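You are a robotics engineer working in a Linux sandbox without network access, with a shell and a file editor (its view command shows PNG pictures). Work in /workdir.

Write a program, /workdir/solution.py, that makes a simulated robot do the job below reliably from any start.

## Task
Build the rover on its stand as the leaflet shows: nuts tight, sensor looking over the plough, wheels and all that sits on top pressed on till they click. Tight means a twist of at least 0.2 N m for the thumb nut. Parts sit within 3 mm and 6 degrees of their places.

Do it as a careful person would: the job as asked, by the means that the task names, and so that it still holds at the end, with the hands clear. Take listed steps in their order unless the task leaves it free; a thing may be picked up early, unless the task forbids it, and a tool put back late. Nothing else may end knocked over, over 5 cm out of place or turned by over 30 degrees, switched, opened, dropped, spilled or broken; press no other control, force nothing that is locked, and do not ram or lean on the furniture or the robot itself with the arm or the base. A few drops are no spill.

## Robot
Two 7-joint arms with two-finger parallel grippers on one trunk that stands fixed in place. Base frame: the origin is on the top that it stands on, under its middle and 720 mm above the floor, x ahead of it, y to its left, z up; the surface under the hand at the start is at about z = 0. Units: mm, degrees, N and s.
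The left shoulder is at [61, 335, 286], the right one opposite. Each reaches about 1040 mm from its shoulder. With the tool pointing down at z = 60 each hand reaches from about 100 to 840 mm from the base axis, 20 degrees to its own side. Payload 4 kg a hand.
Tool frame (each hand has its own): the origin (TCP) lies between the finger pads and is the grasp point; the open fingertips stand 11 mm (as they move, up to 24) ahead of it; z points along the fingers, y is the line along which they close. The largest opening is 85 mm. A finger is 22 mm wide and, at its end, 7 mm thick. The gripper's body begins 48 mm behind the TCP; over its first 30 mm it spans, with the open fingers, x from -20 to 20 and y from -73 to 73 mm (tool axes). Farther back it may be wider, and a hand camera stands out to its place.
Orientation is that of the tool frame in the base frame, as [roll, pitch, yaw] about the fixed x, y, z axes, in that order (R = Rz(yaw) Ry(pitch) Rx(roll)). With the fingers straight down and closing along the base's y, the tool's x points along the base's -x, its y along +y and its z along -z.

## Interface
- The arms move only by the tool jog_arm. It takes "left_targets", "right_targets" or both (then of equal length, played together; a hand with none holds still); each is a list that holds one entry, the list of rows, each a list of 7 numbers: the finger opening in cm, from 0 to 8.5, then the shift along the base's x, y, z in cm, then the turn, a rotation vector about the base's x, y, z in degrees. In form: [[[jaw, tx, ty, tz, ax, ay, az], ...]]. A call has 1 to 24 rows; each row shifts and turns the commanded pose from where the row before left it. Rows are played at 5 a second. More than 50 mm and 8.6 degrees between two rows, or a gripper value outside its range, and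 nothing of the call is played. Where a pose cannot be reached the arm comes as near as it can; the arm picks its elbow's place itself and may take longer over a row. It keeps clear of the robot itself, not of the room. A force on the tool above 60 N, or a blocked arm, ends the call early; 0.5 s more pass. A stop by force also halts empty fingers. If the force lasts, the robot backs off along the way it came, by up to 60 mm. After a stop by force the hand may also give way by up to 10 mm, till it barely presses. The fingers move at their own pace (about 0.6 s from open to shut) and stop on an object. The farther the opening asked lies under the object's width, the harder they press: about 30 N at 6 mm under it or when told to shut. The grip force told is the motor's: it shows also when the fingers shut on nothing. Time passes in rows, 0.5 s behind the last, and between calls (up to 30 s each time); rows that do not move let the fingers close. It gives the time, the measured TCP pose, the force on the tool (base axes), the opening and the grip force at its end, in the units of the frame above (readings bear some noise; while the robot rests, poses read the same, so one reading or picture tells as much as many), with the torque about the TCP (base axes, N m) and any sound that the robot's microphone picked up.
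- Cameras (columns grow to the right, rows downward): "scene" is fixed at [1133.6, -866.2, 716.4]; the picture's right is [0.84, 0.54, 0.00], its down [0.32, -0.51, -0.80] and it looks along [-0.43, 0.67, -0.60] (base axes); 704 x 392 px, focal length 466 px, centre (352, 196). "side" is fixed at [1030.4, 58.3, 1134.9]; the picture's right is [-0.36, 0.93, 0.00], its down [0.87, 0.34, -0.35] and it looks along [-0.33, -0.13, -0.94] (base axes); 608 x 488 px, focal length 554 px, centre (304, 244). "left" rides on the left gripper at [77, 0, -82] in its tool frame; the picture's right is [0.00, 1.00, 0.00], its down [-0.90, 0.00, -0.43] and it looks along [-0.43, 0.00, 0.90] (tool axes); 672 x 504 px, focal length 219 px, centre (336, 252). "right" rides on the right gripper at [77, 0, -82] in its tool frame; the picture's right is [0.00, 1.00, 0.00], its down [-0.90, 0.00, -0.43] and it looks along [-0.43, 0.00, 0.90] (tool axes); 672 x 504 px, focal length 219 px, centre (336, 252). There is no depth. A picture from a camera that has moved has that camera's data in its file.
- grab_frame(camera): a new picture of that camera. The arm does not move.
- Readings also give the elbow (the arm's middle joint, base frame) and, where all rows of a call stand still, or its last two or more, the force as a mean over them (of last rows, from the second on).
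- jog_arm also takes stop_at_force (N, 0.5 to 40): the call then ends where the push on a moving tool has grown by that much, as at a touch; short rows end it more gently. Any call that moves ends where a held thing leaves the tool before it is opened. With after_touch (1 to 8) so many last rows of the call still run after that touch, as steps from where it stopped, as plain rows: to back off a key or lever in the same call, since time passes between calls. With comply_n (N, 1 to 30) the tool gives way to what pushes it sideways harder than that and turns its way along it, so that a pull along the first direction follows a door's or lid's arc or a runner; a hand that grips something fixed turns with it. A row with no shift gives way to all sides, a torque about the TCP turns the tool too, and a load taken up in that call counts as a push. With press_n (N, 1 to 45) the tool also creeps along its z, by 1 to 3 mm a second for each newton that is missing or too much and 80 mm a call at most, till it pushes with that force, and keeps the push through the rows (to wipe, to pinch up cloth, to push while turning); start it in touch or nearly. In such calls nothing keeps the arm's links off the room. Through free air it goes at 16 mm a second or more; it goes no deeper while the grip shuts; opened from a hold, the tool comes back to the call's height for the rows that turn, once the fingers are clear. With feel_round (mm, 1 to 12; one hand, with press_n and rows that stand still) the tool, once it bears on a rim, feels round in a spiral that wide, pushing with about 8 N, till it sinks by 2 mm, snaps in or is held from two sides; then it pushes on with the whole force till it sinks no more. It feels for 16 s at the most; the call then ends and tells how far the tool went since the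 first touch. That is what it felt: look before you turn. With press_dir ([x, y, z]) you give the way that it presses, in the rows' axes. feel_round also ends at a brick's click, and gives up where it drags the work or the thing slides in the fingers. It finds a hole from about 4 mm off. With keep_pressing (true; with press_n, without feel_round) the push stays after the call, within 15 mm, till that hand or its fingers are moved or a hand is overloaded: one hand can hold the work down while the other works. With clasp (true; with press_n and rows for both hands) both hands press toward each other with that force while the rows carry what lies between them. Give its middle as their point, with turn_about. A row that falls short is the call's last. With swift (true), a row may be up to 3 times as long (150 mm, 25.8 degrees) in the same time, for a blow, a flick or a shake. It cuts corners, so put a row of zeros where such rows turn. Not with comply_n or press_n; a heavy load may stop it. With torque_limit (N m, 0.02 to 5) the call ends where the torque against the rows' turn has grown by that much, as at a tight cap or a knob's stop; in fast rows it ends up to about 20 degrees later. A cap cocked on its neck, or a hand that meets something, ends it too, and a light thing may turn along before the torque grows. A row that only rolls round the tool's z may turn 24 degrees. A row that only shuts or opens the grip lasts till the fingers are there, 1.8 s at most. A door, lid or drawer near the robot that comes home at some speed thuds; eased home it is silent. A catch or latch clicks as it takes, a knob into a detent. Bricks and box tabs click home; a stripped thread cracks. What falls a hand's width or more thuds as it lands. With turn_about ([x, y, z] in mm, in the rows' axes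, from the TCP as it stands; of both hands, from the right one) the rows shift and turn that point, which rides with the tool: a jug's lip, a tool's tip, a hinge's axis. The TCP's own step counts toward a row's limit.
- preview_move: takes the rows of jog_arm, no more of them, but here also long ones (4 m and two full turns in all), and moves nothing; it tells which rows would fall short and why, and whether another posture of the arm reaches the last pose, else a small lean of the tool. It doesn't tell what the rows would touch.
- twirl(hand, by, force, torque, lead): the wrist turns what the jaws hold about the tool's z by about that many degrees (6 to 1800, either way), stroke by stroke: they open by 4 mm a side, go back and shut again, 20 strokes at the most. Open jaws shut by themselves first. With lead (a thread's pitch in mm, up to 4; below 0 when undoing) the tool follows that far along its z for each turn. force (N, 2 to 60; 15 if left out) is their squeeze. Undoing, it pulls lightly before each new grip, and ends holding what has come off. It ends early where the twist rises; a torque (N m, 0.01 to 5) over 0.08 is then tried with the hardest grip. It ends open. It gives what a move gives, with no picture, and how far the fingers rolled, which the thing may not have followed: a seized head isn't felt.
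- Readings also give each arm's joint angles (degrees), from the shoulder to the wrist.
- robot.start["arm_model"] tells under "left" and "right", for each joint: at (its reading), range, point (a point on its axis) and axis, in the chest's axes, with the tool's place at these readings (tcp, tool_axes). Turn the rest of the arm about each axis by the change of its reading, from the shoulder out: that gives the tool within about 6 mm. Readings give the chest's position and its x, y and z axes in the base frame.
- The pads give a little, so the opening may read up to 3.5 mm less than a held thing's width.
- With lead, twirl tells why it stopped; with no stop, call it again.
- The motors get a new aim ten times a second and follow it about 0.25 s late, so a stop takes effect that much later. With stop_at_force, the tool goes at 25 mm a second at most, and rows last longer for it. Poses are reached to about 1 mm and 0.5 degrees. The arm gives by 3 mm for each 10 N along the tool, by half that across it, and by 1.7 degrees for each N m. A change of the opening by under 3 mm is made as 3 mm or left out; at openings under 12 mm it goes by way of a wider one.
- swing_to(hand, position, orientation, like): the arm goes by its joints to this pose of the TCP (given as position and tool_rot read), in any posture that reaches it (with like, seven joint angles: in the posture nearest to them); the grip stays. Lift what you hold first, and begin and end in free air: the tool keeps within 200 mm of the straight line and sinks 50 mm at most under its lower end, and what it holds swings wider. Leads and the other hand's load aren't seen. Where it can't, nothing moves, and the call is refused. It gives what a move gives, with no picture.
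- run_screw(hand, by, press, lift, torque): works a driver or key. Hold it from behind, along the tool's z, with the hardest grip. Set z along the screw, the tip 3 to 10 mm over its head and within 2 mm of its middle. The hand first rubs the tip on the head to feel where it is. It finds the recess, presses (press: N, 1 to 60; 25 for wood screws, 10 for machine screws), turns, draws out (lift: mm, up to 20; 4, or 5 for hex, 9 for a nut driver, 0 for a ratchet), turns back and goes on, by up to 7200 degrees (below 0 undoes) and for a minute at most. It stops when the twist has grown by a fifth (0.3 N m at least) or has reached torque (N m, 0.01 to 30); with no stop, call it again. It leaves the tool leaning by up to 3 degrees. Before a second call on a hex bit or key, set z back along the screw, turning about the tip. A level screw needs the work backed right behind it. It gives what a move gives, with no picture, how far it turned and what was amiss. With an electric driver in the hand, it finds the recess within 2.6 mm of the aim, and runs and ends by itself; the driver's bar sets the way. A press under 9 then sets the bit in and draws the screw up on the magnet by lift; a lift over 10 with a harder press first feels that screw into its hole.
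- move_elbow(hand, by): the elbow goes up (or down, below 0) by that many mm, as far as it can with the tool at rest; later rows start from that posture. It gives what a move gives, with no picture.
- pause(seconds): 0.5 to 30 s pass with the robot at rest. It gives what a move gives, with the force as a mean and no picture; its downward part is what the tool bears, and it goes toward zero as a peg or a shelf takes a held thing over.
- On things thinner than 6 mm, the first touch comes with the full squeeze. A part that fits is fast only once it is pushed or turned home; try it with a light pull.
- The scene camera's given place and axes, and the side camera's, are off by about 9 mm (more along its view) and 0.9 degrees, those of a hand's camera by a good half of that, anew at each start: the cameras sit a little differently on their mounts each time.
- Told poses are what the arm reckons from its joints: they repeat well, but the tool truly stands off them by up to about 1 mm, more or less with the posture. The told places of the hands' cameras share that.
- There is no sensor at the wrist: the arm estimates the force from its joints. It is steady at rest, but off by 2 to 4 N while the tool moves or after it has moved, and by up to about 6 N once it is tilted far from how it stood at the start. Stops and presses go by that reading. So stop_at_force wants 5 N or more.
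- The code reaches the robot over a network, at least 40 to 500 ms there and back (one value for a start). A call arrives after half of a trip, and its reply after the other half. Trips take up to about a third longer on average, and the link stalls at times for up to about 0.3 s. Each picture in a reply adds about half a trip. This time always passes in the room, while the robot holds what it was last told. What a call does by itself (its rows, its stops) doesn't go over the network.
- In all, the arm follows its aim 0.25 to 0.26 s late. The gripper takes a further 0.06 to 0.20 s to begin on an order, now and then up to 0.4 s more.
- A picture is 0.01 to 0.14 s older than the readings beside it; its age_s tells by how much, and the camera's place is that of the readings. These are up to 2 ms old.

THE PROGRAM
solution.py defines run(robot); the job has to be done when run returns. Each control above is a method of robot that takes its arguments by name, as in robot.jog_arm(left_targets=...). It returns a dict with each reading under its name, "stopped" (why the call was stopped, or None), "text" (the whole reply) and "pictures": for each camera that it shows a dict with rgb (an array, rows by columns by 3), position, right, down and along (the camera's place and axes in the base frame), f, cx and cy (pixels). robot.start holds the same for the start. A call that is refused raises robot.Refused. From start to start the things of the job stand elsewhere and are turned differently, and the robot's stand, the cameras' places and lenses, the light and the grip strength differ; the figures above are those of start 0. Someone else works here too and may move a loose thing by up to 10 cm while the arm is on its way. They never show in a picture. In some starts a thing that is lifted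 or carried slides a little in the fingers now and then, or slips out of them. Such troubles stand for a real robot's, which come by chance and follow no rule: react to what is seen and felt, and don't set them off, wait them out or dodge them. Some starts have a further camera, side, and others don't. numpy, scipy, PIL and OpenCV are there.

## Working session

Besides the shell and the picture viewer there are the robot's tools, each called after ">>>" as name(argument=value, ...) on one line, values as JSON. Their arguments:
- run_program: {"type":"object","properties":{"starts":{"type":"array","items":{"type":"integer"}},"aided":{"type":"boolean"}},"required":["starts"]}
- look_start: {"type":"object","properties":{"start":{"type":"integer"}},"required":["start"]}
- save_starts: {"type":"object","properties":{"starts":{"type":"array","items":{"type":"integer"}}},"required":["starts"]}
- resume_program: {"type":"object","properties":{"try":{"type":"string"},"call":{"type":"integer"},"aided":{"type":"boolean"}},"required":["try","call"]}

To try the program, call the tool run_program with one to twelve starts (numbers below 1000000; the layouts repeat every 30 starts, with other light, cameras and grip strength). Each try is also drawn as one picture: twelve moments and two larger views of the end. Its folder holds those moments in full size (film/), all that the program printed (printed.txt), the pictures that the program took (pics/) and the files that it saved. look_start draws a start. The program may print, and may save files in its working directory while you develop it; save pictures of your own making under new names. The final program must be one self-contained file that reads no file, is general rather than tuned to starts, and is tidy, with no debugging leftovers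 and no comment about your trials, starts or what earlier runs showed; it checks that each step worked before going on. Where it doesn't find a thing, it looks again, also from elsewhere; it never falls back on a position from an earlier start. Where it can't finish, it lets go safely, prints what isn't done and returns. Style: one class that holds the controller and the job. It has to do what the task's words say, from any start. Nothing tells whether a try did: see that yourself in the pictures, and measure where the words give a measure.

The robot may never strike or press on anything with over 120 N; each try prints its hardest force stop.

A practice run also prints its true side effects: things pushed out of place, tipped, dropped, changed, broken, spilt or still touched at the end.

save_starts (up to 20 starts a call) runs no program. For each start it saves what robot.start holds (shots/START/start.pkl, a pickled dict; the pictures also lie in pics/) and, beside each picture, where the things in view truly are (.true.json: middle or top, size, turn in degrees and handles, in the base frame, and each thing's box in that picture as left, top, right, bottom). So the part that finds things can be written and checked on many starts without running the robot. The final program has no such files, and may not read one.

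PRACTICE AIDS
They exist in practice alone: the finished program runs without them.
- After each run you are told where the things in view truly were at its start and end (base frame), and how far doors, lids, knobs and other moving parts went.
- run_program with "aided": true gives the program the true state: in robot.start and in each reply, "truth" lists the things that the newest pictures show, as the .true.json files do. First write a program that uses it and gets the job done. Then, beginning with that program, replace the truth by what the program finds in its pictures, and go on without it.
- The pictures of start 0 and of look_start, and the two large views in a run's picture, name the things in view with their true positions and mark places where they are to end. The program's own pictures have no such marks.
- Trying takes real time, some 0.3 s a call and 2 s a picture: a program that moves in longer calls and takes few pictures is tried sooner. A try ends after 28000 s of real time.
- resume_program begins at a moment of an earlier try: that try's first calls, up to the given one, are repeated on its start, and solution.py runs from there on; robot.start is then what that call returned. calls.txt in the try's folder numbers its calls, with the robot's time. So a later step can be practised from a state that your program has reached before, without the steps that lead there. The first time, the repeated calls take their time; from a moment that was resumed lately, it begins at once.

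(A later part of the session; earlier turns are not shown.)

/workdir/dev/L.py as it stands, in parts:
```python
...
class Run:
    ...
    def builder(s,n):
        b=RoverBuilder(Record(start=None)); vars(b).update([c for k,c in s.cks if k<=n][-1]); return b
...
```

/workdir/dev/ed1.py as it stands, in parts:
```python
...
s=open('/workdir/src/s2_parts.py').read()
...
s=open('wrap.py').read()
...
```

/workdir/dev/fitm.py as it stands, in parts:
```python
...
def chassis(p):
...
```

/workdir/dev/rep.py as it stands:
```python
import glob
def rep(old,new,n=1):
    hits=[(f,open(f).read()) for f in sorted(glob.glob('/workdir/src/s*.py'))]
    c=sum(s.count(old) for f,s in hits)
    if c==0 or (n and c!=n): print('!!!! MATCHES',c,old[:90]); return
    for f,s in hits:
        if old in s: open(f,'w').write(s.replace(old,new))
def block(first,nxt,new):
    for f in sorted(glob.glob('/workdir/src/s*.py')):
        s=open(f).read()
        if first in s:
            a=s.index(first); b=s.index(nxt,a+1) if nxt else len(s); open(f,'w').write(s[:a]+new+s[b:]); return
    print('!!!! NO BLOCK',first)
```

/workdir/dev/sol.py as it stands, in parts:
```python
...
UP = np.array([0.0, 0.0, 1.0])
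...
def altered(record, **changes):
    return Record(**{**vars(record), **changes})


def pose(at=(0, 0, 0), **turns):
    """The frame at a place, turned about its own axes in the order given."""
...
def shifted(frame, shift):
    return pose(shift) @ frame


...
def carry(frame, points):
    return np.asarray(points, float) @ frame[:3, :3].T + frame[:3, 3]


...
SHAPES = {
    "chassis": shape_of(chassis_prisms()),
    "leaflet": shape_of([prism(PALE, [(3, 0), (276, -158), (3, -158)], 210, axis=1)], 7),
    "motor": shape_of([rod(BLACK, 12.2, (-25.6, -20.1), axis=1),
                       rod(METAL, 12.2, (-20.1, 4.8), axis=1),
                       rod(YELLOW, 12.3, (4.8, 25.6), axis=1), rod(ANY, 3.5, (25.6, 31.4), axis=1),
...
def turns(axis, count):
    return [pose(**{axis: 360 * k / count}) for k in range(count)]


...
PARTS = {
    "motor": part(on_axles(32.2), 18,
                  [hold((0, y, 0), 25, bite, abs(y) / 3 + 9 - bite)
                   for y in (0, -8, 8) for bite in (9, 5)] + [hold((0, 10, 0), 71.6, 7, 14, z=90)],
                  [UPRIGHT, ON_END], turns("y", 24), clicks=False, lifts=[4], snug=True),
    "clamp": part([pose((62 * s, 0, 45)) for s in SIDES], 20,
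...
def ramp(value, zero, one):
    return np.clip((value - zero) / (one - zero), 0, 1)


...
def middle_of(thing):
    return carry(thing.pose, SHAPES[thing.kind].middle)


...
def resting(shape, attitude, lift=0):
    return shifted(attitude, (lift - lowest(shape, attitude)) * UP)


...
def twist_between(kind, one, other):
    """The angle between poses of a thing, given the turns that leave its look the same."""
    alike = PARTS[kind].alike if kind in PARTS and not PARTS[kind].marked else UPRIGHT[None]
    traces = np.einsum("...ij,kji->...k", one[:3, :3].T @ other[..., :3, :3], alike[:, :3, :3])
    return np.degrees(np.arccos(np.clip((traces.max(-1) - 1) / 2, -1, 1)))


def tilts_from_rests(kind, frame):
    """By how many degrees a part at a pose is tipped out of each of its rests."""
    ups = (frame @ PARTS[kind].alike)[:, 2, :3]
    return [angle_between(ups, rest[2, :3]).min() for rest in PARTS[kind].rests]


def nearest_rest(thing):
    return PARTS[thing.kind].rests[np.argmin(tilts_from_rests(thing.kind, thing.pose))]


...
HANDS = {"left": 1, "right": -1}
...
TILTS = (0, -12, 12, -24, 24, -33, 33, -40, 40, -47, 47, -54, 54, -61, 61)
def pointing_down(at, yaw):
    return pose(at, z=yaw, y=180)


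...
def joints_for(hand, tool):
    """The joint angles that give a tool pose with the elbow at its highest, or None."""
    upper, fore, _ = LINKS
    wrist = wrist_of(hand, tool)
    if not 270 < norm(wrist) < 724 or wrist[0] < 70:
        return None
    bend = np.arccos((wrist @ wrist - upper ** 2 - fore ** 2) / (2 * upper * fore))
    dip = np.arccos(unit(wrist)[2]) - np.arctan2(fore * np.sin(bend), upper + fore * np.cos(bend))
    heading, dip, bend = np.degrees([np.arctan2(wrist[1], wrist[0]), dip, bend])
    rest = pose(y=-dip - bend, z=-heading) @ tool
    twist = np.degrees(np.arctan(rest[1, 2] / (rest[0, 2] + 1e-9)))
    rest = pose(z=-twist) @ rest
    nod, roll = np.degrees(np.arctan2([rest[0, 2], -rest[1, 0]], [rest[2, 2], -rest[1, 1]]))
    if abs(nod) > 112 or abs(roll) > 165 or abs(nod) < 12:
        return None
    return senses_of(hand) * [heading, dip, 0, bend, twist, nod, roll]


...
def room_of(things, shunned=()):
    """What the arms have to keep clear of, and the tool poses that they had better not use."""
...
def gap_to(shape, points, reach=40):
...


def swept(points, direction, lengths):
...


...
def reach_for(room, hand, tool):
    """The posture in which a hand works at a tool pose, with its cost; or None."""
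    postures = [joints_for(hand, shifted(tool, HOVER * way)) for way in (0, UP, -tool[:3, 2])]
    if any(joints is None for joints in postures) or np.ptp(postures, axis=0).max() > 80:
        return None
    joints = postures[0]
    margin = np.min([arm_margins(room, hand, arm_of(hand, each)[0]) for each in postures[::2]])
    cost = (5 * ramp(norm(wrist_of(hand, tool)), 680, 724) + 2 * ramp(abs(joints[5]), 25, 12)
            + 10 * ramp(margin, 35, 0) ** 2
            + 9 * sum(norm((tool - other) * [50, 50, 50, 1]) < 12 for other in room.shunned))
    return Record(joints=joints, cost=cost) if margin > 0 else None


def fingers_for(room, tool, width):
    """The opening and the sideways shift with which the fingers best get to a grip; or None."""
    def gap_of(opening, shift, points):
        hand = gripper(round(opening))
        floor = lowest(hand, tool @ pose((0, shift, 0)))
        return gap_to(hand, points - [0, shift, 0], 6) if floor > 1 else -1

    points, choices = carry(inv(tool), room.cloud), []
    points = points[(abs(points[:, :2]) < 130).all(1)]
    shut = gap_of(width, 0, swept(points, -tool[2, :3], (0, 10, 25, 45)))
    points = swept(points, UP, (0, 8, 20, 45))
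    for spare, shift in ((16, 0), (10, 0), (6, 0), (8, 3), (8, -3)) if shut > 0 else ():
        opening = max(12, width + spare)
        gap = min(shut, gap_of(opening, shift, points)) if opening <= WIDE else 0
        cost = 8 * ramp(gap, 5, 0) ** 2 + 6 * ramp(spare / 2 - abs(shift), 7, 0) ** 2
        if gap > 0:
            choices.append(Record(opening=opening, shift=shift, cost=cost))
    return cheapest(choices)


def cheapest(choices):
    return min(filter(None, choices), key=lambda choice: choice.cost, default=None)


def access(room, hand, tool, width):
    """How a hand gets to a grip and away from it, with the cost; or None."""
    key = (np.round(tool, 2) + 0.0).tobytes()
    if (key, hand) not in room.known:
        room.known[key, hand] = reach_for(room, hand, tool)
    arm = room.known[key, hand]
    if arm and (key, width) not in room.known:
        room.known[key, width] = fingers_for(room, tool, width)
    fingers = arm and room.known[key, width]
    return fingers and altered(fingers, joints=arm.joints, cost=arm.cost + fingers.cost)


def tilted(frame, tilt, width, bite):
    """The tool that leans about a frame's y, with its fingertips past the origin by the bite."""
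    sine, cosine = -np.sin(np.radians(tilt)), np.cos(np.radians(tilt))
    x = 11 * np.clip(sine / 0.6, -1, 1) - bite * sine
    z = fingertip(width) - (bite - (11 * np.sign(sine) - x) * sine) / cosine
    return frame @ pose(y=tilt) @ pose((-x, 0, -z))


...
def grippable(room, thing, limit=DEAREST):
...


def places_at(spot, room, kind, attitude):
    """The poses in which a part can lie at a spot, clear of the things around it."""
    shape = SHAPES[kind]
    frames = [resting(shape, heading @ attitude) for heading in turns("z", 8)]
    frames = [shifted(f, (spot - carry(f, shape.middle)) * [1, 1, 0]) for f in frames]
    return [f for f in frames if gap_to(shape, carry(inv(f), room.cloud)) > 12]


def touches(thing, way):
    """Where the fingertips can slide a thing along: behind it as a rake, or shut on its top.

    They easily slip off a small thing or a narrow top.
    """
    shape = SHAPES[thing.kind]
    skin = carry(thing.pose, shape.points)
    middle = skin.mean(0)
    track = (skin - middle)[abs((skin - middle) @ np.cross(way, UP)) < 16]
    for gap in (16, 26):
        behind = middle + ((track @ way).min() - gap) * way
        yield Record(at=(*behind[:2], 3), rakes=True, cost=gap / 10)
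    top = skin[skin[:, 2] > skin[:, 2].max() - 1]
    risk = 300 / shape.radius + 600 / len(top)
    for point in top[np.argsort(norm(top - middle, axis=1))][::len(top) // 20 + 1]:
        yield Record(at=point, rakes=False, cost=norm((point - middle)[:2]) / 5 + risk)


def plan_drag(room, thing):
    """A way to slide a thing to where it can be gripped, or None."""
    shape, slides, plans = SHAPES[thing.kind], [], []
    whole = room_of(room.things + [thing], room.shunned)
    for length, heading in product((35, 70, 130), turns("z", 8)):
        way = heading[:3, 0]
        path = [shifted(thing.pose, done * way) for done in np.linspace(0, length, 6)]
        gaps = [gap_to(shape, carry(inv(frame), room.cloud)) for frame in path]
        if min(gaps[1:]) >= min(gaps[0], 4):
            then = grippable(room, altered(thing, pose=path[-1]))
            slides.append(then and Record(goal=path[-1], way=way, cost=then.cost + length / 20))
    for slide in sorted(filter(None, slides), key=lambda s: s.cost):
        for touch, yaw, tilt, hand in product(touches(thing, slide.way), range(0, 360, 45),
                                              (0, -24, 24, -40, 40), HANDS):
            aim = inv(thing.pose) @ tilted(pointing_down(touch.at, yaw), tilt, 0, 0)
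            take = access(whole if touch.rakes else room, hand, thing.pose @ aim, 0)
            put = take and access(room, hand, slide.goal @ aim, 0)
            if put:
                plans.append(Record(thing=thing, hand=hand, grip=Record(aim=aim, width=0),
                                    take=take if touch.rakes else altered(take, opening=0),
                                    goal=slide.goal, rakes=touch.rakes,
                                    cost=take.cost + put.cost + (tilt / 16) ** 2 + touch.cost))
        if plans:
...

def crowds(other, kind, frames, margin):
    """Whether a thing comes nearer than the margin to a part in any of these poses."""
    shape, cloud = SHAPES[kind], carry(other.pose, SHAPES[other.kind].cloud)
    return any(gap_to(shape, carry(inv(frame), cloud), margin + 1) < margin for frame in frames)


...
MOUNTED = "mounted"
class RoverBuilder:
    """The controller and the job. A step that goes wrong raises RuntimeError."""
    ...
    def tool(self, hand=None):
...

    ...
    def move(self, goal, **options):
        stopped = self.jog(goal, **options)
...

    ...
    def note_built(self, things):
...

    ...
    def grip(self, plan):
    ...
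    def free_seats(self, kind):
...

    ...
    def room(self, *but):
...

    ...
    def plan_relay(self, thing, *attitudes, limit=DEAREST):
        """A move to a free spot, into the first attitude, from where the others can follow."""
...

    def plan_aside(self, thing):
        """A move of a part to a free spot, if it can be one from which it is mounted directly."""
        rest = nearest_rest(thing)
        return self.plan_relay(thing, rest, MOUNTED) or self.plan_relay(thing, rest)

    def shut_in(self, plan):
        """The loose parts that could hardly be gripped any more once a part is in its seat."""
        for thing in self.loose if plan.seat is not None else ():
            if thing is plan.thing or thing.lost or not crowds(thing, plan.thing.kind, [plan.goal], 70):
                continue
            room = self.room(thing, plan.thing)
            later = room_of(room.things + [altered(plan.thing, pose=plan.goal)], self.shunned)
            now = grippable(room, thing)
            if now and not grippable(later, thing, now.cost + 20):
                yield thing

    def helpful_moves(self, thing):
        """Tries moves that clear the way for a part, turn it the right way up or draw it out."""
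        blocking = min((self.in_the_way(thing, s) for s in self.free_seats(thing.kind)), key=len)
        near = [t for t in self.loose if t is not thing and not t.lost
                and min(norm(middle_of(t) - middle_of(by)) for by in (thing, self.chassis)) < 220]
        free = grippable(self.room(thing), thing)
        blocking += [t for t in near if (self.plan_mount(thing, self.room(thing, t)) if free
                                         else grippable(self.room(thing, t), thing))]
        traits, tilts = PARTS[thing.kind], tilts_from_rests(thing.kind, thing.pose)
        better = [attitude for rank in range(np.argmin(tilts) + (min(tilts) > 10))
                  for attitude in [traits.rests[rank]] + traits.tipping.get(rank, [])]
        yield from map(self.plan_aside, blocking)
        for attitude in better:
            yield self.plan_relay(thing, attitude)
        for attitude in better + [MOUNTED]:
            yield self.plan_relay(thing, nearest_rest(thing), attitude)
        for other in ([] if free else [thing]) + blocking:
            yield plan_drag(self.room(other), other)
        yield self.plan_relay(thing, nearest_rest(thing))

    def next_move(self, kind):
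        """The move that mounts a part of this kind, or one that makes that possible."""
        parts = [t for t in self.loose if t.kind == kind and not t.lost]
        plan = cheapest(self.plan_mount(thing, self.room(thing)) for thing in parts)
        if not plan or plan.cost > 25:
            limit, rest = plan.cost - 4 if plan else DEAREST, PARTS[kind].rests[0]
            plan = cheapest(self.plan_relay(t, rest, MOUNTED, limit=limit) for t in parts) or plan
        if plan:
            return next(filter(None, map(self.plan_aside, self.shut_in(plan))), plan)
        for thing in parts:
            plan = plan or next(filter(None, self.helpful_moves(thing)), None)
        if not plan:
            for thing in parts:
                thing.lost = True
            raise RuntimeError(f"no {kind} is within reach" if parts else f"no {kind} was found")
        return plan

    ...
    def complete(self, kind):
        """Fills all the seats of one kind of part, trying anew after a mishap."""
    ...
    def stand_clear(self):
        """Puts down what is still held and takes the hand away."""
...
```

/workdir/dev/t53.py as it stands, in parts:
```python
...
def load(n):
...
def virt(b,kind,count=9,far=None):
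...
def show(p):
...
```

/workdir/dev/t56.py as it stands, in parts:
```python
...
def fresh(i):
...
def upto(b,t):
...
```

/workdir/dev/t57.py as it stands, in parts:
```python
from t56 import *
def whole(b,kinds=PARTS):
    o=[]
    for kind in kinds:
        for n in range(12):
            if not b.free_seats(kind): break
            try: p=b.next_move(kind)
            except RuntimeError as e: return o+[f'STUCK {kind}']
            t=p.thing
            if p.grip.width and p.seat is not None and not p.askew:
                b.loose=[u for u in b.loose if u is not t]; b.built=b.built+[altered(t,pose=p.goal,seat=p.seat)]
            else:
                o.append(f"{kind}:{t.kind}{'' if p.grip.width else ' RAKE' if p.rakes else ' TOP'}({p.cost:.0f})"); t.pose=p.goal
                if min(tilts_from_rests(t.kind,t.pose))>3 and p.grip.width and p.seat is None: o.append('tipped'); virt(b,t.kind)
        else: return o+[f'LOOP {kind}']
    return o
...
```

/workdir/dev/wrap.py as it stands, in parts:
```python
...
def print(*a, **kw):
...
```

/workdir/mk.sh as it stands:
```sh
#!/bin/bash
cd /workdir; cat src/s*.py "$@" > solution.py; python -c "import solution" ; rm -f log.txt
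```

```bash
cd /workdir/dev && python - <<'E'
from rep import *
rep('270 < norm(wrist) < 724','270 < norm(wrist) < 731')
rep('''            + 10 * ramp(margin, 35, 0) ** 2
''','''            + 6 * ramp(min(each[3] for each in postures), 20, 12) + 10 * ramp(margin, 35, 0) ** 2
''')
rep('''def fingers_for(room, tool, width):''','''def fingers_for(room, tool, width, away):''')
rep('''swept(points, -tool[2, :3], (0, 10, 25, 45)))''','''swept(points, -away @ tool[:3, :3], (0, 10, 25, 45)))''')
block('def access(','def tilted(','''def access(room, hand, tool, width, away=UP):
    """How a hand gets to a grip and away from it, with the cost; or None."""
    place = (np.round(tool, 2) + 0.0).tobytes()
    if (place, hand) not in room.known:
        room.known[place, hand] = reach_for(room, hand, tool)
    arm, key = room.known[place, hand], (place, width, *away)
    if arm and key not in room.known:
        room.known[key] = fingers_for(room, tool, width, away)
    fingers = arm and room.known[key]
    return fingers and altered(fingers, joints=arm.joints, cost=arm.cost + fingers.cost)


''')
block('def touches(','def crowds(','''def touches(thing, way):
    """Where the fingertips can slide a thing along: square behind it as a rake, or on its top.

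    They easily slip off a small thing or a narrow top, the more so when they lean.
    """
    shape = SHAPES[thing.kind]
    skin = carry(thing.pose, shape.points)
    middle, heading = skin.mean(0), np.degrees(np.arctan2(way[1], way[0]))
    track = (skin - middle)[abs((skin - middle) @ np.cross(way, UP)) < 16]
    for gap, yaw, tilt in product((16, 26), range(0, 360, 90), TILTS):
        behind = (middle + ((track @ way).min() - gap) * way) * [1, 1, 0] + 3 * UP
        yield Record(aim=tilted(pointing_down(behind, heading + yaw), tilt, 0, 0), rakes=True,
                     cost=gap / 10 + (tilt / 16) ** 2)
    top = skin[skin[:, 2] > skin[:, 2].max() - 1]
    risk = 300 / shape.radius + 600 / len(top)
    top = top[np.argsort(norm(top - middle, axis=1))][::len(top) // 20 + 1]
    for point, yaw, tilt in product(top, range(0, 360, 45), (0, -24, 24, -40, 40)):
        yield Record(aim=tilted(pointing_down(point, yaw), tilt, 0, 0), rakes=False,
                     cost=norm((point - middle)[:2]) / 5 + (tilt / 16) ** 2 + risk * (1 + bool(tilt)))


def plan_drag(room, thing):
    """The cheapest way to slide a thing to where it can be gripped, or None."""
    shape, slides, best = SHAPES[thing.kind], [], None
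    whole = room_of(room.things + [thing], room.shunned)
    for length, heading in product((35, 70, 130), turns("z", 8)):
        way = heading[:3, 0]
        path = [shifted(thing.pose, done * way) for done in np.linspace(0, length, 6)]
        gaps = [gap_to(shape, carry(inv(frame), room.cloud)) for frame in path]
        if min(gaps[1:]) >= min(gaps[0], 4):
            then = grippable(room, altered(thing, pose=path[-1]))
            slides.append(then and Record(goal=path[-1], way=way, cost=then.cost + length / 20))
    for slide in sorted(filter(None, slides), key=lambda s: s.cost):
        for touch, hand in product(touches(thing, slide.way), HANDS):
            aim, cost = inv(thing.pose) @ touch.aim, slide.cost + touch.cost
            if best and cost >= best.cost:
                continue
            take = access(whole if touch.rakes else room, hand, touch.aim, 0, 0 * UP)
            along = take and access(room, hand, touch.aim, 0, slide.way)
            put = along and access(room, hand, slide.goal @ aim, 0, 0 * UP)
            if put:
                plan = Record(thing=thing, hand=hand, grip=Record(aim=aim, width=0),
                              take=take if touch.rakes else altered(take, opening=0),
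                              goal=slide.goal, rakes=touch.rakes, cost=cost + take.cost + put.cost)
                best = cheapest([best, plan])
    return best


''')
block('    def plan_aside(','    def shut_in(','''    def plan_aside(self, thing):
        """A move of a part to a free spot, where it comes to lie much as it does now; or None."""
        ways = ways_into(thing.kind, np.argmin(tilts_from_rests(thing.kind, thing.pose)))
        chains = [(ways[0], MOUNTED)] + [(attitude,) for attitude in ways]
        return first(self.plan_relay(thing, *chain) for chain in chains)

''')
rep('''def cheapest(choices):''','''def first(choices):
    return next(filter(None, choices), None)


def cheapest(choices):''')
rep('''def places_at(''','''def ways_into(kind, rank):
    """The attitudes in which a part can be put down so that it comes to one of its rests."""
    return [PARTS[kind].rests[rank]] + PARTS[kind].tipping.get(rank, [])


def places_at(''')
rep('''        traits, tilts = PARTS[thing.kind], tilts_from_rests(thing.kind, thing.pose)
        better = [attitude for rank in range(np.argmin(tilts) + (min(tilts) > 10))
                  for attitude in [traits.rests[rank]] + traits.tipping.get(rank, [])]
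''','''        tilts = tilts_from_rests(thing.kind, thing.pose)
        better = [attitude for rank in range(np.argmin(tilts) + (min(tilts) > 10))
                  for attitude in ways_into(thing.kind, rank)]
''')
rep('''            return next(filter(None, map(self.plan_aside, self.shut_in(plan))), plan)
        for thing in parts:
            plan = plan or next(filter(None, self.helpful_moves(thing)), None)
''','''            return first(map(self.plan_aside, self.shut_in(plan))) or plan
        plan = first(move for thing in parts for move in self.helpful_moves(thing))
''')
E
grep -n "\bfirst\b" ../src/*.py | cut -c1-150; grep -n -A3 "^def ramp" ../src/*.py
```

```text
../src/s1_geometry.py:162:        n, first, faces = len(p.corners) // 2, len(planes), faces_of(p.corners)
../src/s1_geometry.py:170:                              (first + f, first + g), sharp))
../src/s2_parts.py:111:    rests: the ways in which it can lie, the handiest first.
../src/s4_search.py:314:    """Sightings of a part that may lean on something or lie on top of it, the best first."""
../src/s5_plan.py:126:def first(choices):
../src/s6_job.py:111:            first, last = (joints_for(self.hand, frame) for frame in ends)
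../src/s6_job.py:114:            steady = first is not None and usual is not None and max(abs(first - usual)) < 60
../src/s6_job.py:115:            first = now + first - usual if steady else now
../src/s6_job.py:116:            path = np.linspace(first, last, int(max(abs(last - first)) / 3) + 2)
../src/s6_job.py:621:        A part that swivels may first be stood there askew.
../src/s6_job.py:637:        """Bare places on the table with room for a part, the handiest first."""
../src/s6_job.py:654:        """The first of the moves that take a part through some attitudes at a spot, or None."""
../src/s6_job.py:669:        """A move to a free spot, into the first attitude, from where the others can follow."""
../src/s6_job.py:682:        return first(self.plan_relay(thing, *chain) for chain in chains)
../src/s6_job.py:723:            return first(map(self.plan_aside, self.shut_in(plan))) or plan
../src/s6_job.py:724:        plan = first(move for thing in parts for move in self.helpful_moves(thing))
../src/s4_search.py:1:def ramp(value, zero, one):
../src/s4_search.py-2-    return np.clip((value - zero) / (one - zero), 0, 1)
../src/s4_search.py-3-
../src/s4_search.py-4-
```

```bash
cd /workdir/dev && python - <<'E'
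from rep import *
rep('def first(choices)','def first_of(choices)')
rep('return first(self.plan_relay','return first_of(self.plan_relay')
rep('first(map(self.plan_aside, self.shut_in(plan))) or plan','first_of(self.early_moves(plan)) or plan')
rep('plan = first(move','plan = first_of(move')
block('    def shut_in(','    def helpful_moves(','''    def early_moves(self, plan):
        """Moves that take out loose parts which could hardly be gripped after a planned move."""
        placed = altered(plan.thing, pose=plan.goal)
        for thing in [t for t in self.loose if t is not plan.thing and not t.lost
                      and crowds(t, placed.kind, [placed.pose], 70)]:
            room = self.room(thing, plan.thing)
            later, now = room_of(room.things + [placed], self.shunned), grippable(room, thing)
            if now and not grippable(later, thing, now.cost + 20):
                aside = self.plan_aside(thing)
                if aside and grippable(later, altered(thing, pose=aside.goal), now.cost + 20):
                    yield aside

''')
rep('''        yield Record(aim=tilted(pointing_down(point, yaw), tilt, 0, 0), rakes=False,
                     cost=norm((point - middle)[:2]) / 5 + (tilt / 16) ** 2 + risk * (1 + bool(tilt)))
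''','''        cost = norm((point - middle)[:2]) / 5 + (tilt / 16) ** 2 + (2 * risk if tilt else risk)
        yield Record(aim=tilted(pointing_down(point, yaw), tilt, 0, 0), rakes=False, cost=cost)
''')
E
python -c "import L"; (timeout 570 python t57.py - 0 30 > ../tmp/n.txt & sleep 2; timeout 560 python t57.py - 1 30 > ../tmp/s.txt; wait); sort -n ../tmp/n.txt ../tmp/s.txt
```

```text
0 plough:plough(39) sensor:sensor(18) tipped 27s
1 sensor:sensor(21) 16s
2 nut:nut(8) wheel:sensor(32) 21s
3 wheel:battery(12) 21s
4 motor:motor(14) nut:nut(1) sensor:sensor(14) tipped 25s
5 clamp:clamp(6) sensor:sensor(25) 21s
6 motor:motor(18) nut:nut(1) wheel:controller(4) 30s
7 nut:nut(8) wheel:plough(32) 25s
8 nut:nut(4) sensor:sensor(10) tipped 18s
9 motor:motor(25) wheel:sensor(10) tipped plough:plough(15) plough:plough(18) plough:plough(16) plough:plough(16) plough:plough(16) plough:plough(16) plough:plough(16) plough:plough(16) plough:plough(16) plough:plough(16) plough:plough(16) plough:plough(16) LOOP plough 417s
10 sensor:sensor(19) 14s
11 motor:motor(14) clamp:clamp(21) clamp:clamp TOP(30) nut:nut(12) 35s
12 motor:motor(15) motor:nut(11) nut:nut(2) sensor:sensor(31) 21s
14 16s
16 nut:nut(3) sensor:sensor(33) sensor:sensor(28) tipped 27s
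18 sensor:sensor(21) 15s
20 nut:nut(7) nut:nut(8) 15s
22 13s
24 nut:nut(1) 14s
26 clamp:clamp(33) controller:controller(23) 20s
28 nut:nut(10) plough:plough(33) 23s
```

```bash
cd /workdir/dev && python - <<'E'
s=open('t57.py').read()
s=s.replace("o.append('tipped'); virt(b,t.kind)","o.append('tipped'); t.pose=fall(t)")
s=s.replace("def whole(","""def fall(t):
    sh=SHAPES[t.kind]; F=[resting(sh,h@nearest_rest(t)) for h in turns('z',72)]
    f=min(F,key=lambda f:twist_between(t.kind,f,t.pose)); return shifted(f,(middle_of(t)-carry(f,sh.middle))*[1,1,0])
def whole(""")
open('t57.py','w').write(s)
E
(timeout 570 python t57.py - 9 30 > ../tmp/n.txt & sleep 2; timeout 560 python - > ../tmp/s.txt <<'E'
from t57 import *
import re
b=load(102); nut=min([t for t in b.loose if t.kind=='nut'],key=lambda t:norm(t.pose[:3,3]-b.chassis.pose[:3,3]))
virt(b,'motor');virt(b,'clamp'); virt(b,'nut',1)
for d in ([0,0,0],[-2,-12,0]):
    nut.pose=shifted(nut.pose,d); t=time.time()
    try: print(show(b.next_move('nut')),round(time.time()-t))
    except RuntimeError as e: print(e); nut.lost=False
for d in sorted(glob.glob('/workdir/runs/0[23]*_start*/log.txt')+glob.glob('/workdir/runs/01[89]_start*/log.txt')):
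  for n,k in re.findall(r'@(\d+) t\S+ (\w+): .*DRAG',open(d).read()):
    r=d.split('/')[-2]; b=Run(r).builder(int(n)); t=time.time()
    try: print(r,n,show(b.next_move(k)),round(time.time()-t),flush=True)
    except RuntimeError as e: print(r,n,e)
E
wait); cat ../tmp/n.txt ../tmp/s.txt
```

```text
9 motor:motor(25) wheel:sensor(10) tipped 40s
11 motor:motor(14) clamp:clamp(21) clamp:clamp TOP(30) nut:nut(12) 33s
13 motor:motor(15) clamp:clamp(10) nut:nut(11) wheel:controller(15) wheel:sensor(19) 29s
15 clamp:clamp(8) 14s
17 plough:plough(35) sensor:sensor(18) tipped 23s
19 nut:nut(15) plough:plough(33) 15s
21 13s
23 motor:motor(7) plough:plough(33) sensor:sensor(21) 26s
25 clamp:clamp(23) nut:nut(10) 15s
27 plough:plough(36) 17s
29 motor:motor(16) clamp:clamp(18) plough:plough(33) 30s
nut [727. -63.   0.]->[762. -63.   0.] left cost 16.6 w 0 open 12 rakes True tool [687.6 -59.6  29.4] [-180.  -24.  -90.] 5
no nut is within reach
018_start20 687 plough [452.  95.  35.]->[522.  95.  35.] left cost 185.4 w 0 open 0 rakes False tool [458.9  13.6  63.3] [180.   0. 180.] 10
018_start20 877 mast [497. -78.  -2.]->[472. -53.  -2.] right cost 233.6 w 0 open 0 rakes False tool [ 522.8 -161.4   97.3] [-180.    0.  -90.] 2
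018_start20 894 mast [520. -80.  11.]->[ 495. -105.   11.] left cost 21.9 w 0 open 12 rakes True tool [529.5 -63.5  27.4] [180. -47. -45.] 5
019_start25 285 nut [ 849. -422.    4.]->[ 779. -422.    4.] right cost 28.6 w 0 open 16 rakes True tool [ 871.5 -418.    29.1] [180. -33.  -0.] 4
020_start37 747 plough [413. 215.  33.]->[413. 285.  33.] left cost 49.9 w 0 open 12 rakes True tool [412.7 180.9  28.7] [180.  12.  -0.] 8
021_start39 402 sensor [ 678. -104.   -2.]->[594.  40.  -0.] right cost 10.7 w 20.6 open 31 rakes None tool [ 676.4 -101.1   45.3] [-180.     0.    23.8] 9
022_start41 209 clamp [ 720. -229.    1.]->[ 790. -229.    1.] right cost 29.4 w 0 open 0 rakes False tool [ 739.5 -243.5   44.1] [180. -24. -45.] 7
022_start42 272 nut [726. -63.   0.]->[761. -63.   0.] left cost 18.4 w 0 open 16 rakes True tool [686.6 -59.2  29.4] [180.  24.  90.] 4
022_start42 289 nut [719. -69.  -0.]->[754. -69.  -0.] left cost 86.5 w 0 open 0 rakes False tool [724.6 -58.8  39.9] [-180.  -40.  -90.] 7
022_start43 560 controller [759. -57.   0.]->[794. -57.   0.] right cost 30.6 w 0 open 0 rakes False tool [755.4 -56.6  51. ] [-180.   24. -180.] 2
023_start71 201 clamp [ 720. -231.    1.]->[ 790. -231.    1.] right cost 29.6 w 0 open 0 rakes False tool [ 739.9 -245.    44.2] [180. -24. -45.] 7
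023_start72 269 nut [727. -63.   0.]->[762. -63.   0.] left cost 17.5 w 0 open 16 rakes True tool [687.2 -59.2  29.4] [-180.   24.   90.] 5
023_start73 539 controller [759. -58.   0.]->[794. -58.   0.] right cost 30.4 w 0 open 0 rakes False tool [755.7 -57.3  51. ] [180. -24.  -0.] 2
026_start60 636 sensor [867. 193.  15.]->[514.  15.  14.] left cost 19.0 w 37 open 53 rakes None tool [861.  174.5  35.2] [180.  -24.   -8.4] 6
026_start60 665 sensor [863. 191.  15.]->[514.  15.  14.] left cost 18.1 w 37 open 53 rakes None tool [851.6 174.3  34.8] [180.  -24.  -25.4] 6
026_start60 685 sensor [876. 196.  -0.]->[841. 196.  -0.] left cost 29.5 w 0 open 16 rakes True tool [897.3 179.5  29.1] [180.  33. 180.] 1
027_start60 685 sensor [876. 196.  -0.]->[841. 196.  -0.] left cost 29.5 w 0 open 16 rakes True tool [897.3 179.5  29.1] [180.  33. 180.] 1
031_start69 383 sensor [ 678. -103.   -1.]->[594.  41.  -0.] right cost 10.3 w 20.6 open 37 rakes None tool [ 677.  -100.    46.1] [-180.     0.    23.8] 10
```

```bash
cd /workdir/dev && cat > t61.py <<'E'
from t57 import *
def dropped(kind,seed):
    rng=np.random.default_rng(seed); b=fresh(seed%30); t=[t for t in b.loose if t.kind==kind][0]; upto(b,t)
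    room=b.room(t); sh=SHAPES[kind]; rests=PARTS[kind].rests
    while 1:
        T=b.chassis.pose@pose((*rng.uniform(-200,200,2),0),z=rng.uniform(0,360))@resting(sh,rests[rng.integers(len(rests))])
        m=carry(inv(b.chassis.pose)@T,sh.middle)
        if abs(m[0])<110 and abs(m[1])<62: continue
        if 0.5<gap_to(sh,carry(inv(T),room.cloud))<14: break
    t.pose=T; return b,t
if __name__=='__main__':
    kind=sys.argv[1]; n=0
    for seed in range(int(sys.argv[2]),int(sys.argv[3])):
        b,t=dropped(kind,seed); n+=1
        if not grippable(b.room(t),t):
            t0=time.time(); print(seed,carry(inv(b.chassis.pose),middle_of(t))[:2].round(),'r',np.argmin(tilts_from_rests(kind,t.pose)),*whole(b,[kind]),round(time.time()-t0),flush=True)
    print('done',n)
E
(timeout 500 python t61.py nut 0 60 > ../tmp/n.txt & sleep 2; timeout 500 python t61.py nut 60 120 > ../tmp/s.txt; wait); cat ../tmp/n.txt ../tmp/s.txt
```

```text
0 [133. 115.] r 3 nut:wheel(8) nut:nut(27) nut:nut(20) nut:nut(7) nut:nut(18) 71
3 [ 86. -83.] r 2 nut:wheel(3) nut:nut(39) nut:nut(7) nut:nut(5) 39
6 [-63.  77.] r 2 STUCK nut 7
8 [-127.  -42.] r 0 nut:nut TOP(25) 6
13 [146. 142.] r 3 nut:controller(15) nut:nut(32) nut:nut(24) nut:nut(8) nut:nut(7) nut:nut(15) 86
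14 [131. -60.] r 1 nut:nut RAKE(27) nut:nut(6) 8
18 [-41.  91.] r 1 nut:wheel(3) nut:nut(18) 6
20 [-85. -76.] r 2 nut:nut TOP(38) nut:nut(8) nut:nut(7) nut:nut(7) 37
22 [-42. 138.] r 2 nut:wheel(2) nut:nut(14) nut:nut(13) 10
27 [ 84. -69.] r 2 STUCK nut 5
36 [-128.  -41.] r 3 nut:nut RAKE(13) nut:nut(19) nut:nut(7) nut:nut(5) 20
37 [82. 65.] r 3 STUCK nut 12
39 [ 34. 120.] r 1 nut:nut TOP(85) nut:nut(8) 6
40 [92. 77.] r 0 nut:nut TOP(55) 9
41 [ 41. -64.] r 3 STUCK nut 11
44 [-68.  68.] r 1 STUCK nut 7
45 [129.  88.] r 2 nut:wheel(9) nut:nut(15) nut:nut(31) 8
51 [177. -73.] r 1 nut:nut TOP(111) nut:nut(18) 5
57 [ 91. -84.] r 0 nut:nut RAKE(17) 8
59 [179. 178.] r 1 nut:controller(13) nut:nut(24) nut:nut(7) 11
done 60
61 [ 179. -123.] r 3 nut:wheel(7) nut:nut(41) nut:nut(31) nut:nut(9) nut:nut(7) nut:nut(16) 102
62 [150. 135.] r 1 nut:nut RAKE(40) nut:nut(35) 6
64 [27. 79.] r 1 STUCK nut 5
71 [-49. -74.] r 3 nut:nut TOP(74) nut:nut(27) nut:nut(9) nut:nut(8) nut:nut(24) 53
72 [ 86. -76.] r 0 nut:nut RAKE(27) 7
75 [-39.  67.] r 3 STUCK nut 12
80 [  99. -192.] r 1 nut:wheel(1) nut:nut(29) 4
81 [-67.  71.] r 2 STUCK nut 8
83 [22. 80.] r 1 nut:nut TOP(80) nut:nut(6) 7
86 [-90. -63.] r 0 nut:nut TOP(32) 8
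88 [ 156. -198.] r 3 nut:battery(10) nut:nut(23) nut:nut(8) nut:nut(15) 15
90 [-55.  72.] r 1 STUCK nut 6
91 [133. 166.] r 1 nut:wheel(3) nut:nut(4) 5
93 [190.  18.] r 1 nut:controller(15) nut:nut(4) 4
98 [-31. -86.] r 3 nut:wheel(2) nut:nut(32) nut:nut(8) nut:nut(5) 21
100 [133.  43.] r 1 nut:nut RAKE(42) nut:nut(13) 6
102 [-134.   30.] r 1 nut:nut RAKE(7) nut:nut(6) 7
103 [ -72. -104.] r 2 nut:wheel(4) nut:nut(10) nut:nut(8) nut:nut(7) 30
104 [-94.  79.] r 3 nut:wheel(4) nut:nut(30) nut:nut(7) nut:nut(5) 18
117 [  4. -83.] r 1 nut:nut RAKE(18) nut:nut(4) 8
119 [91. 77.] r 3 nut:nut TOP(66) nut:nut(22) nut:nut(20) nut:nut(8) nut:nut(15) 79
done 60
```

```bash
cd /workdir/dev && python - <<'E'
from rep import *
rep('''            yield plan_drag(self.room(other), other)
        yield self.plan_relay(thing, nearest_rest(thing))
''','''            yield plan_drag(self.room(other), other)
        yield self.plan_relay(thing, nearest_rest(thing))
        yield from (self.plan_aside(t) for t in near if crowds(t, thing.kind, [thing.pose], 90))
''')
E
cat > t62.py <<'E'
from t61 import *
for seed in map(int,sys.argv[1:]):
    if seed<0:
        b=load(102); t=min([t for t in b.loose if t.kind=='nut'],key=lambda t:norm(t.pose[:3,3]-b.chassis.pose[:3,3])); upto(b,t); t.pose=shifted(t.pose,[-2,-12,0])
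    else: b,t=dropped('nut',seed)
    t0=time.time(); print(seed,carry(inv(b.chassis.pose),middle_of(t))[:2].round(),'r',np.argmin(tilts_from_rests('nut',t.pose)),*whole(b,['nut']),round(time.time()-t0),flush=True)
E
(timeout 550 python t62.py -1 6 27 37 41 > ../tmp/n.txt & sleep 2; timeout 550 python t62.py 44 64 75 81 90 > ../tmp/s.txt; wait); cat ../tmp/n.txt ../tmp/s.txt
```

```text
-1 [83. 76.] r 0 nut:wheel(2) nut:nut TOP(46) 16
6 [-63.  77.] r 2 nut:controller(4) nut:wheel(2) nut:wheel(2) nut:wheel(2) nut:wheel(2) nut:wheel(2) nut:wheel(2) nut:wheel(2) nut:wheel(2) nut:wheel(2) nut:wheel(2) nut:wheel(2) LOOP nut 103
27 [ 84. -69.] r 2 nut:wheel(2) STUCK nut 13
37 [82. 65.] r 3 nut:wheel(3) nut:plough(32) STUCK nut 43
41 [ 41. -64.] r 3 nut:wheel(6) nut:wheel(3) STUCK nut 35
44 [-68.  68.] r 1 nut:wheel(4) STUCK nut 15
64 [27. 79.] r 1 nut:wheel(4) nut:wheel(2) STUCK nut 19
75 [-39.  67.] r 3 nut:wheel(5) STUCK nut 26
81 [-67.  71.] r 2 nut:plough(26) STUCK nut 18
90 [-55.  72.] r 1 nut:wheel(3) nut:wheel(2) nut:wheel(2) nut:wheel(2) nut:wheel(2) nut:wheel(2) nut:wheel(2) nut:wheel(2) nut:wheel(2) nut:wheel(2) nut:wheel(2) nut:wheel(2) LOOP nut 100
```

```bash
cd /workdir/dev && python - <<'E'
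from rep import *
rep('''        yield from (self.plan_aside(t) for t in near if crowds(t, thing.kind, [thing.pose], 90))
''','''        for other in () if free else near:
            yield plan_drag(self.room(thing, other), thing) and self.plan_aside(other)
''')
E
python t62.py -1 6; cat > ../tmp/rake.py <<'E'

def run(robot):
    import pickle
    b = RoverBuilder(robot)
    vars(b).update(pickle.load(open('/workdir/tmp/b102.pkl', 'rb'))); b.hand = "right"
    for kind, count in (("motor", 4), ("clamp", 2), ("nut", 1)):
        for t in sorted([t for t in b.loose if t.kind == kind], key=lambda t: -norm(t.pose[:3, 3] - b.chassis.pose[:3, 3]))[:count]:
            s = b.free_seats(kind)[0]; b.loose = [u for u in b.loose if u is not t]; b.note_built(b.built + [altered(t, pose=b.chassis.pose @ s, seat=s)])
    nm = b.next_move
    def next_move(k):
        p = nm(k); print(p.thing.kind, p.thing.pose[:3, 3].round(), p.goal[:3, 3].round(), p.hand, p.grip.width, getattr(p, "rakes", None), round(p.cost)); return p
    b.next_move = next_move
    b.complete("nut"); b.stand_clear()
E
cd .. && ./mk.sh tmp/rake.py
```

```text
-1 [83. 76.] r 0 nut:wheel(2) nut:nut TOP(46) 19
6 [-63.  77.] r 2 STUCK nut 21
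```

>>> resume_program(try="042_start102", call=292)

```text
start 102: the program ran to its end; ended at 1093 s after 84 calls; force stops 0; side effects: none; picture: runs/044_start102/film.png
truly, at the start (base frame, mm): drive motor middle [619.0, -467.0, 16.0], turned -104.0 degrees; drive motor middle [560.0, -452.0, 16.0], turned -104.0 degrees; motor clamp middle [796.0, -292.0, 9.0], turned -48.0 degrees; drive motor middle [810.0, 148.0, 16.0], turned -68.0 degrees; drive motor middle [754.0, 126.0, 16.0], turned -68.0 degrees; motor clamp middle [422.0, 173.0, 9.0], turned -102.0 degrees; rover battery middle [769.0, -498.0, 13.0], turned 154.0 degrees; thumb nut middle [726.0, -63.0, 8.0], turned 158.0 degrees; thumb nut middle [512.0, 315.0, 8.0], turned -48.0 degrees; rover wheel middle [613.0, -330.0, 33.0], turned 84.0 degrees; rover wheel middle [749.0, -4.0, 33.0], turned 92.0 degrees; rover wheel middle [519.0, -321.0, 33.0], turned 84.0 degrees; rover wheel middle [655.0, -7.0, 33.0], turned 92.0 degrees; deck middle [403.0, -471.0, 8.0], turned 52.0 degrees; controller middle [857.0, 292.0, 12.0], turned -36.0 degrees; plough middle [522.0, 143.0, 21.0], turned 91.0 degrees
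truly, at the end (base frame, mm): drive motor middle [703.0, -192.0, 42.0], turned 20.0 degrees; drive motor middle [579.0, -191.0, 42.0], turned 105.0 degrees; motor clamp middle [703.0, -151.0, 54.0], turned 89.0 degrees; drive motor middle [704.0, -109.0, 42.0], turned 179.0 degrees; drive motor middle [580.0, -107.0, 42.0], turned 53.0 degrees; motor clamp middle [579.0, -148.0, 54.0], turned -91.0 degrees; rover battery middle [769.0, -498.0, 13.0], turned 154.0 degrees; thumb nut middle [703.0, -150.0, 70.0], turned 148.0 degrees; thumb nut middle [579.0, -149.0, 70.0], turned -138.0 degrees; rover wheel middle [613.0, -330.0, 33.0], turned 84.0 degrees; rover wheel middle [749.0, -4.0, 33.0], turned 92.0 degrees; rover wheel middle [519.0, -321.0, 33.0], turned 84.0 degrees; rover wheel middle [655.0, -7.0, 33.0], turned 92.0 degrees; deck middle [403.0, -471.0, 8.0], turned 52.0 degrees; controller middle [857.0, 292.0, 12.0], turned -36.0 degrees; plough middle [522.0, 143.0, 21.0], turned 91.0 degrees
nut [727. -63.   0.] [762. -63.   0.] left 0 True 17
nut [755. -64.   0.] [420. 109.   0.] right 28 None 7
nut [420. 109.   0.] [ 704. -151.   63.] right 28 None 1
```

```bash
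cd /workdir && ./mk.sh && python dev/lint.py; awk 'length>100' solution.py; diff tmp/clean41.py solution.py
```

```text
2031 lines
972c972
<     if not 270 < norm(wrist) < 724 or wrist[0] < 70:
---
>     if not 270 < norm(wrist) < 731 or wrist[0] < 70:
1028c1028
<             + 10 * ramp(margin, 35, 0) ** 2
---
>             + 6 * ramp(min(each[3] for each in postures), 20, 12) + 10 * ramp(margin, 35, 0) ** 2
1033c1033
< def fingers_for(room, tool, width):
---
> def fingers_for(room, tool, width, away):
1042c1042
<     shut = gap_of(width, 0, swept(points, -tool[2, :3], (0, 10, 25, 45)))
---
>     shut = gap_of(width, 0, swept(points, -away @ tool[:3, :3], (0, 10, 25, 45)))
1052a1053,1056
> def first_of(choices):
>     return next(filter(None, choices), None)
> 
> 
1057c1061
< def access(room, hand, tool, width):
---
> def access(room, hand, tool, width, away=UP):
1059,1065c1063,1069
<     key = (np.round(tool, 2) + 0.0).tobytes()
<     if (key, hand) not in room.known:
<         room.known[key, hand] = reach_for(room, hand, tool)
<     arm = room.known[key, hand]
<     if arm and (key, width) not in room.known:
<         room.known[key, width] = fingers_for(room, tool, width)
<     fingers = arm and room.known[key, width]
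---
>     place = (np.round(tool, 2) + 0.0).tobytes()
>     if (place, hand) not in room.known:
>         room.known[place, hand] = reach_for(room, hand, tool)
>     arm, key = room.known[place, hand], (place, width, *away)
>     if arm and key not in room.known:
>         room.known[key] = fingers_for(room, tool, width, away)
>     fingers = arm and room.known[key]
1132,1133c1136,1142
< def grippable(room, thing):
<     return plan_move(room, thing, thing.pose)
---
> def grippable(room, thing, limit=DEAREST):
>     return plan_move(room, thing, thing.pose, limit=limit)
> 
> 
> def ways_into(kind, rank):
>     """The attitudes in which a part can be put down so that it comes to one of its rests."""
>     return [PARTS[kind].rests[rank]] + PARTS[kind].tipping.get(rank, [])
1145c1154
<     """Where the fingertips can slide a thing along: behind it as a rake, or shut on its top.
---
>     """Where the fingertips can slide a thing along: square behind it as a rake, or on its top.
1147c1156
<     They easily slip off a small thing or a narrow top.
---
>     They easily slip off a small thing or a narrow top, the more so when they lean.
1151c1160
<     middle = skin.mean(0)
---
>     middle, heading = skin.mean(0), np.degrees(np.arctan2(way[1], way[0]))
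1153,1155c1162,1165
<     for gap in (16, 26):
<         behind = middle + ((track @ way).min() - gap) * way
<         yield Record(at=(*behind[:2], 3), rakes=True, cost=gap / 10)
---
>     for gap, yaw, tilt in product((16, 26), range(0, 360, 90), TILTS):
>         behind = (middle + ((track @ way).min() - gap) * way) * [1, 1, 0] + 3 * UP
>         yield Record(aim=tilted(pointing_down(behind, heading + yaw), tilt, 0, 0), rakes=True,
>                      cost=gap / 10 + (tilt / 16) ** 2)
1158,1159c1168,1171
<     for point in top[np.argsort(norm(top - middle, axis=1))][::len(top) // 20 + 1]:
<         yield Record(at=point, rakes=False, cost=norm((point - middle)[:2]) / 5 + risk)
---
>     top = top[np.argsort(norm(top - middle, axis=1))][::len(top) // 20 + 1]
>     for point, yaw, tilt in product(top, range(0, 360, 45), (0, -24, 24, -40, 40)):
>         cost = norm((point - middle)[:2]) / 5 + (tilt / 16) ** 2 + (2 * risk if tilt else risk)
>         yield Record(aim=tilted(pointing_down(point, yaw), tilt, 0, 0), rakes=False, cost=cost)
1163,1164c1175,1176
<     """A way to slide a thing to where it can be gripped, or None."""
<     shape, slides, plans = SHAPES[thing.kind], [], []
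---
>     """The cheapest way to slide a thing to where it can be gripped, or None."""
>     shape, slides, best = SHAPES[thing.kind], [], None
1174,1178c1186,1192
<         for touch, yaw, tilt, hand in product(touches(thing, slide.way), range(0, 360, 45),
<                                               (0, -24, 24, -40, 40), HANDS):
<             aim = inv(thing.pose) @ tilted(pointing_down(touch.at, yaw), tilt, 0, 0)
<             take = access(whole if touch.rakes else room, hand, thing.pose @ aim, 0)
<             put = take and access(room, hand, slide.goal @ aim, 0)
---
>         for touch, hand in product(touches(thing, slide.way), HANDS):
>             aim, cost = inv(thing.pose) @ touch.aim, slide.cost + touch.cost
>             if best and cost >= best.cost:
>                 continue
>             take = access(whole if touch.rakes else room, hand, touch.aim, 0, 0 * UP)
>             along = take and access(room, hand, touch.aim, 0, slide.way)
>             put = along and access(room, hand, slide.goal @ aim, 0, 0 * UP)
1180,1186c1194,1198
<                 plans.append(Record(thing=thing, hand=hand, grip=Record(aim=aim, width=0),
<                                     take=take if touch.rakes else altered(take, opening=0),
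<                                     goal=slide.goal, rakes=touch.rakes,
<                                     cost=take.cost + put.cost + (tilt / 16) ** 2 + touch.cost))
<         if plans:
<             break
<     return cheapest(plans)
---
>                 plan = Record(thing=thing, hand=hand, grip=Record(aim=aim, width=0),
>                               take=take if touch.rakes else altered(take, opening=0),
>                               goal=slide.goal, rakes=touch.rakes, cost=cost + take.cost + put.cost)
>                 best = cheapest([best, plan])
>     return best
1871a1884,1901
>     def plan_aside(self, thing):
>         """A move of a part to a free spot, where it comes to lie much as it does now; or None."""
>         ways = ways_into(thing.kind, np.argmin(tilts_from_rests(thing.kind, thing.pose)))
>         chains = [(ways[0], MOUNTED)] + [(attitude,) for attitude in ways]
>         return first_of(self.plan_relay(thing, *chain) for chain in chains)
> 
>     def early_moves(self, plan):
>         """Moves that take out loose parts which could hardly be gripped after a planned move."""
>         placed = altered(plan.thing, pose=plan.goal)
>         for thing in [t for t in self.loose if t is not plan.thing and not t.lost
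>                       and crowds(t, placed.kind, [placed.pose], 70)]:
>             room = self.room(thing, plan.thing)
>             later, now = room_of(room.things + [placed], self.shunned), grippable(room, thing)
>             if now and not grippable(later, thing, now.cost + 20):
>                 aside = self.plan_aside(thing)
>                 if aside and grippable(later, altered(thing, pose=aside.goal), now.cost + 20):
>                     yield aside
> 
1880c1910
<         traits, tilts = PARTS[thing.kind], tilts_from_rests(thing.kind, thing.pose)
---
>         tilts = tilts_from_rests(thing.kind, thing.pose)
1882,1885c1912,1913
<                   for attitude in [traits.rests[rank]] + traits.tipping.get(rank, [])]
<         for other in blocking:
<             rest = nearest_rest(other)
<             yield self.plan_relay(other, rest, MOUNTED) or self.plan_relay(other, rest)
---
>                   for attitude in ways_into(thing.kind, rank)]
>         yield from map(self.plan_aside, blocking)
1892a1921,1922
>         for other in () if free else near:
>             yield plan_drag(self.room(thing, other), thing) and self.plan_aside(other)
1901,1902c1931,1933
<         for thing in parts:
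<             plan = plan or next(filter(None, self.helpful_moves(thing)), None)
---
>         if plan:
>             return first_of(self.early_moves(plan)) or plan
>         plan = first_of(move for thing in parts for move in self.helpful_moves(thing))
```

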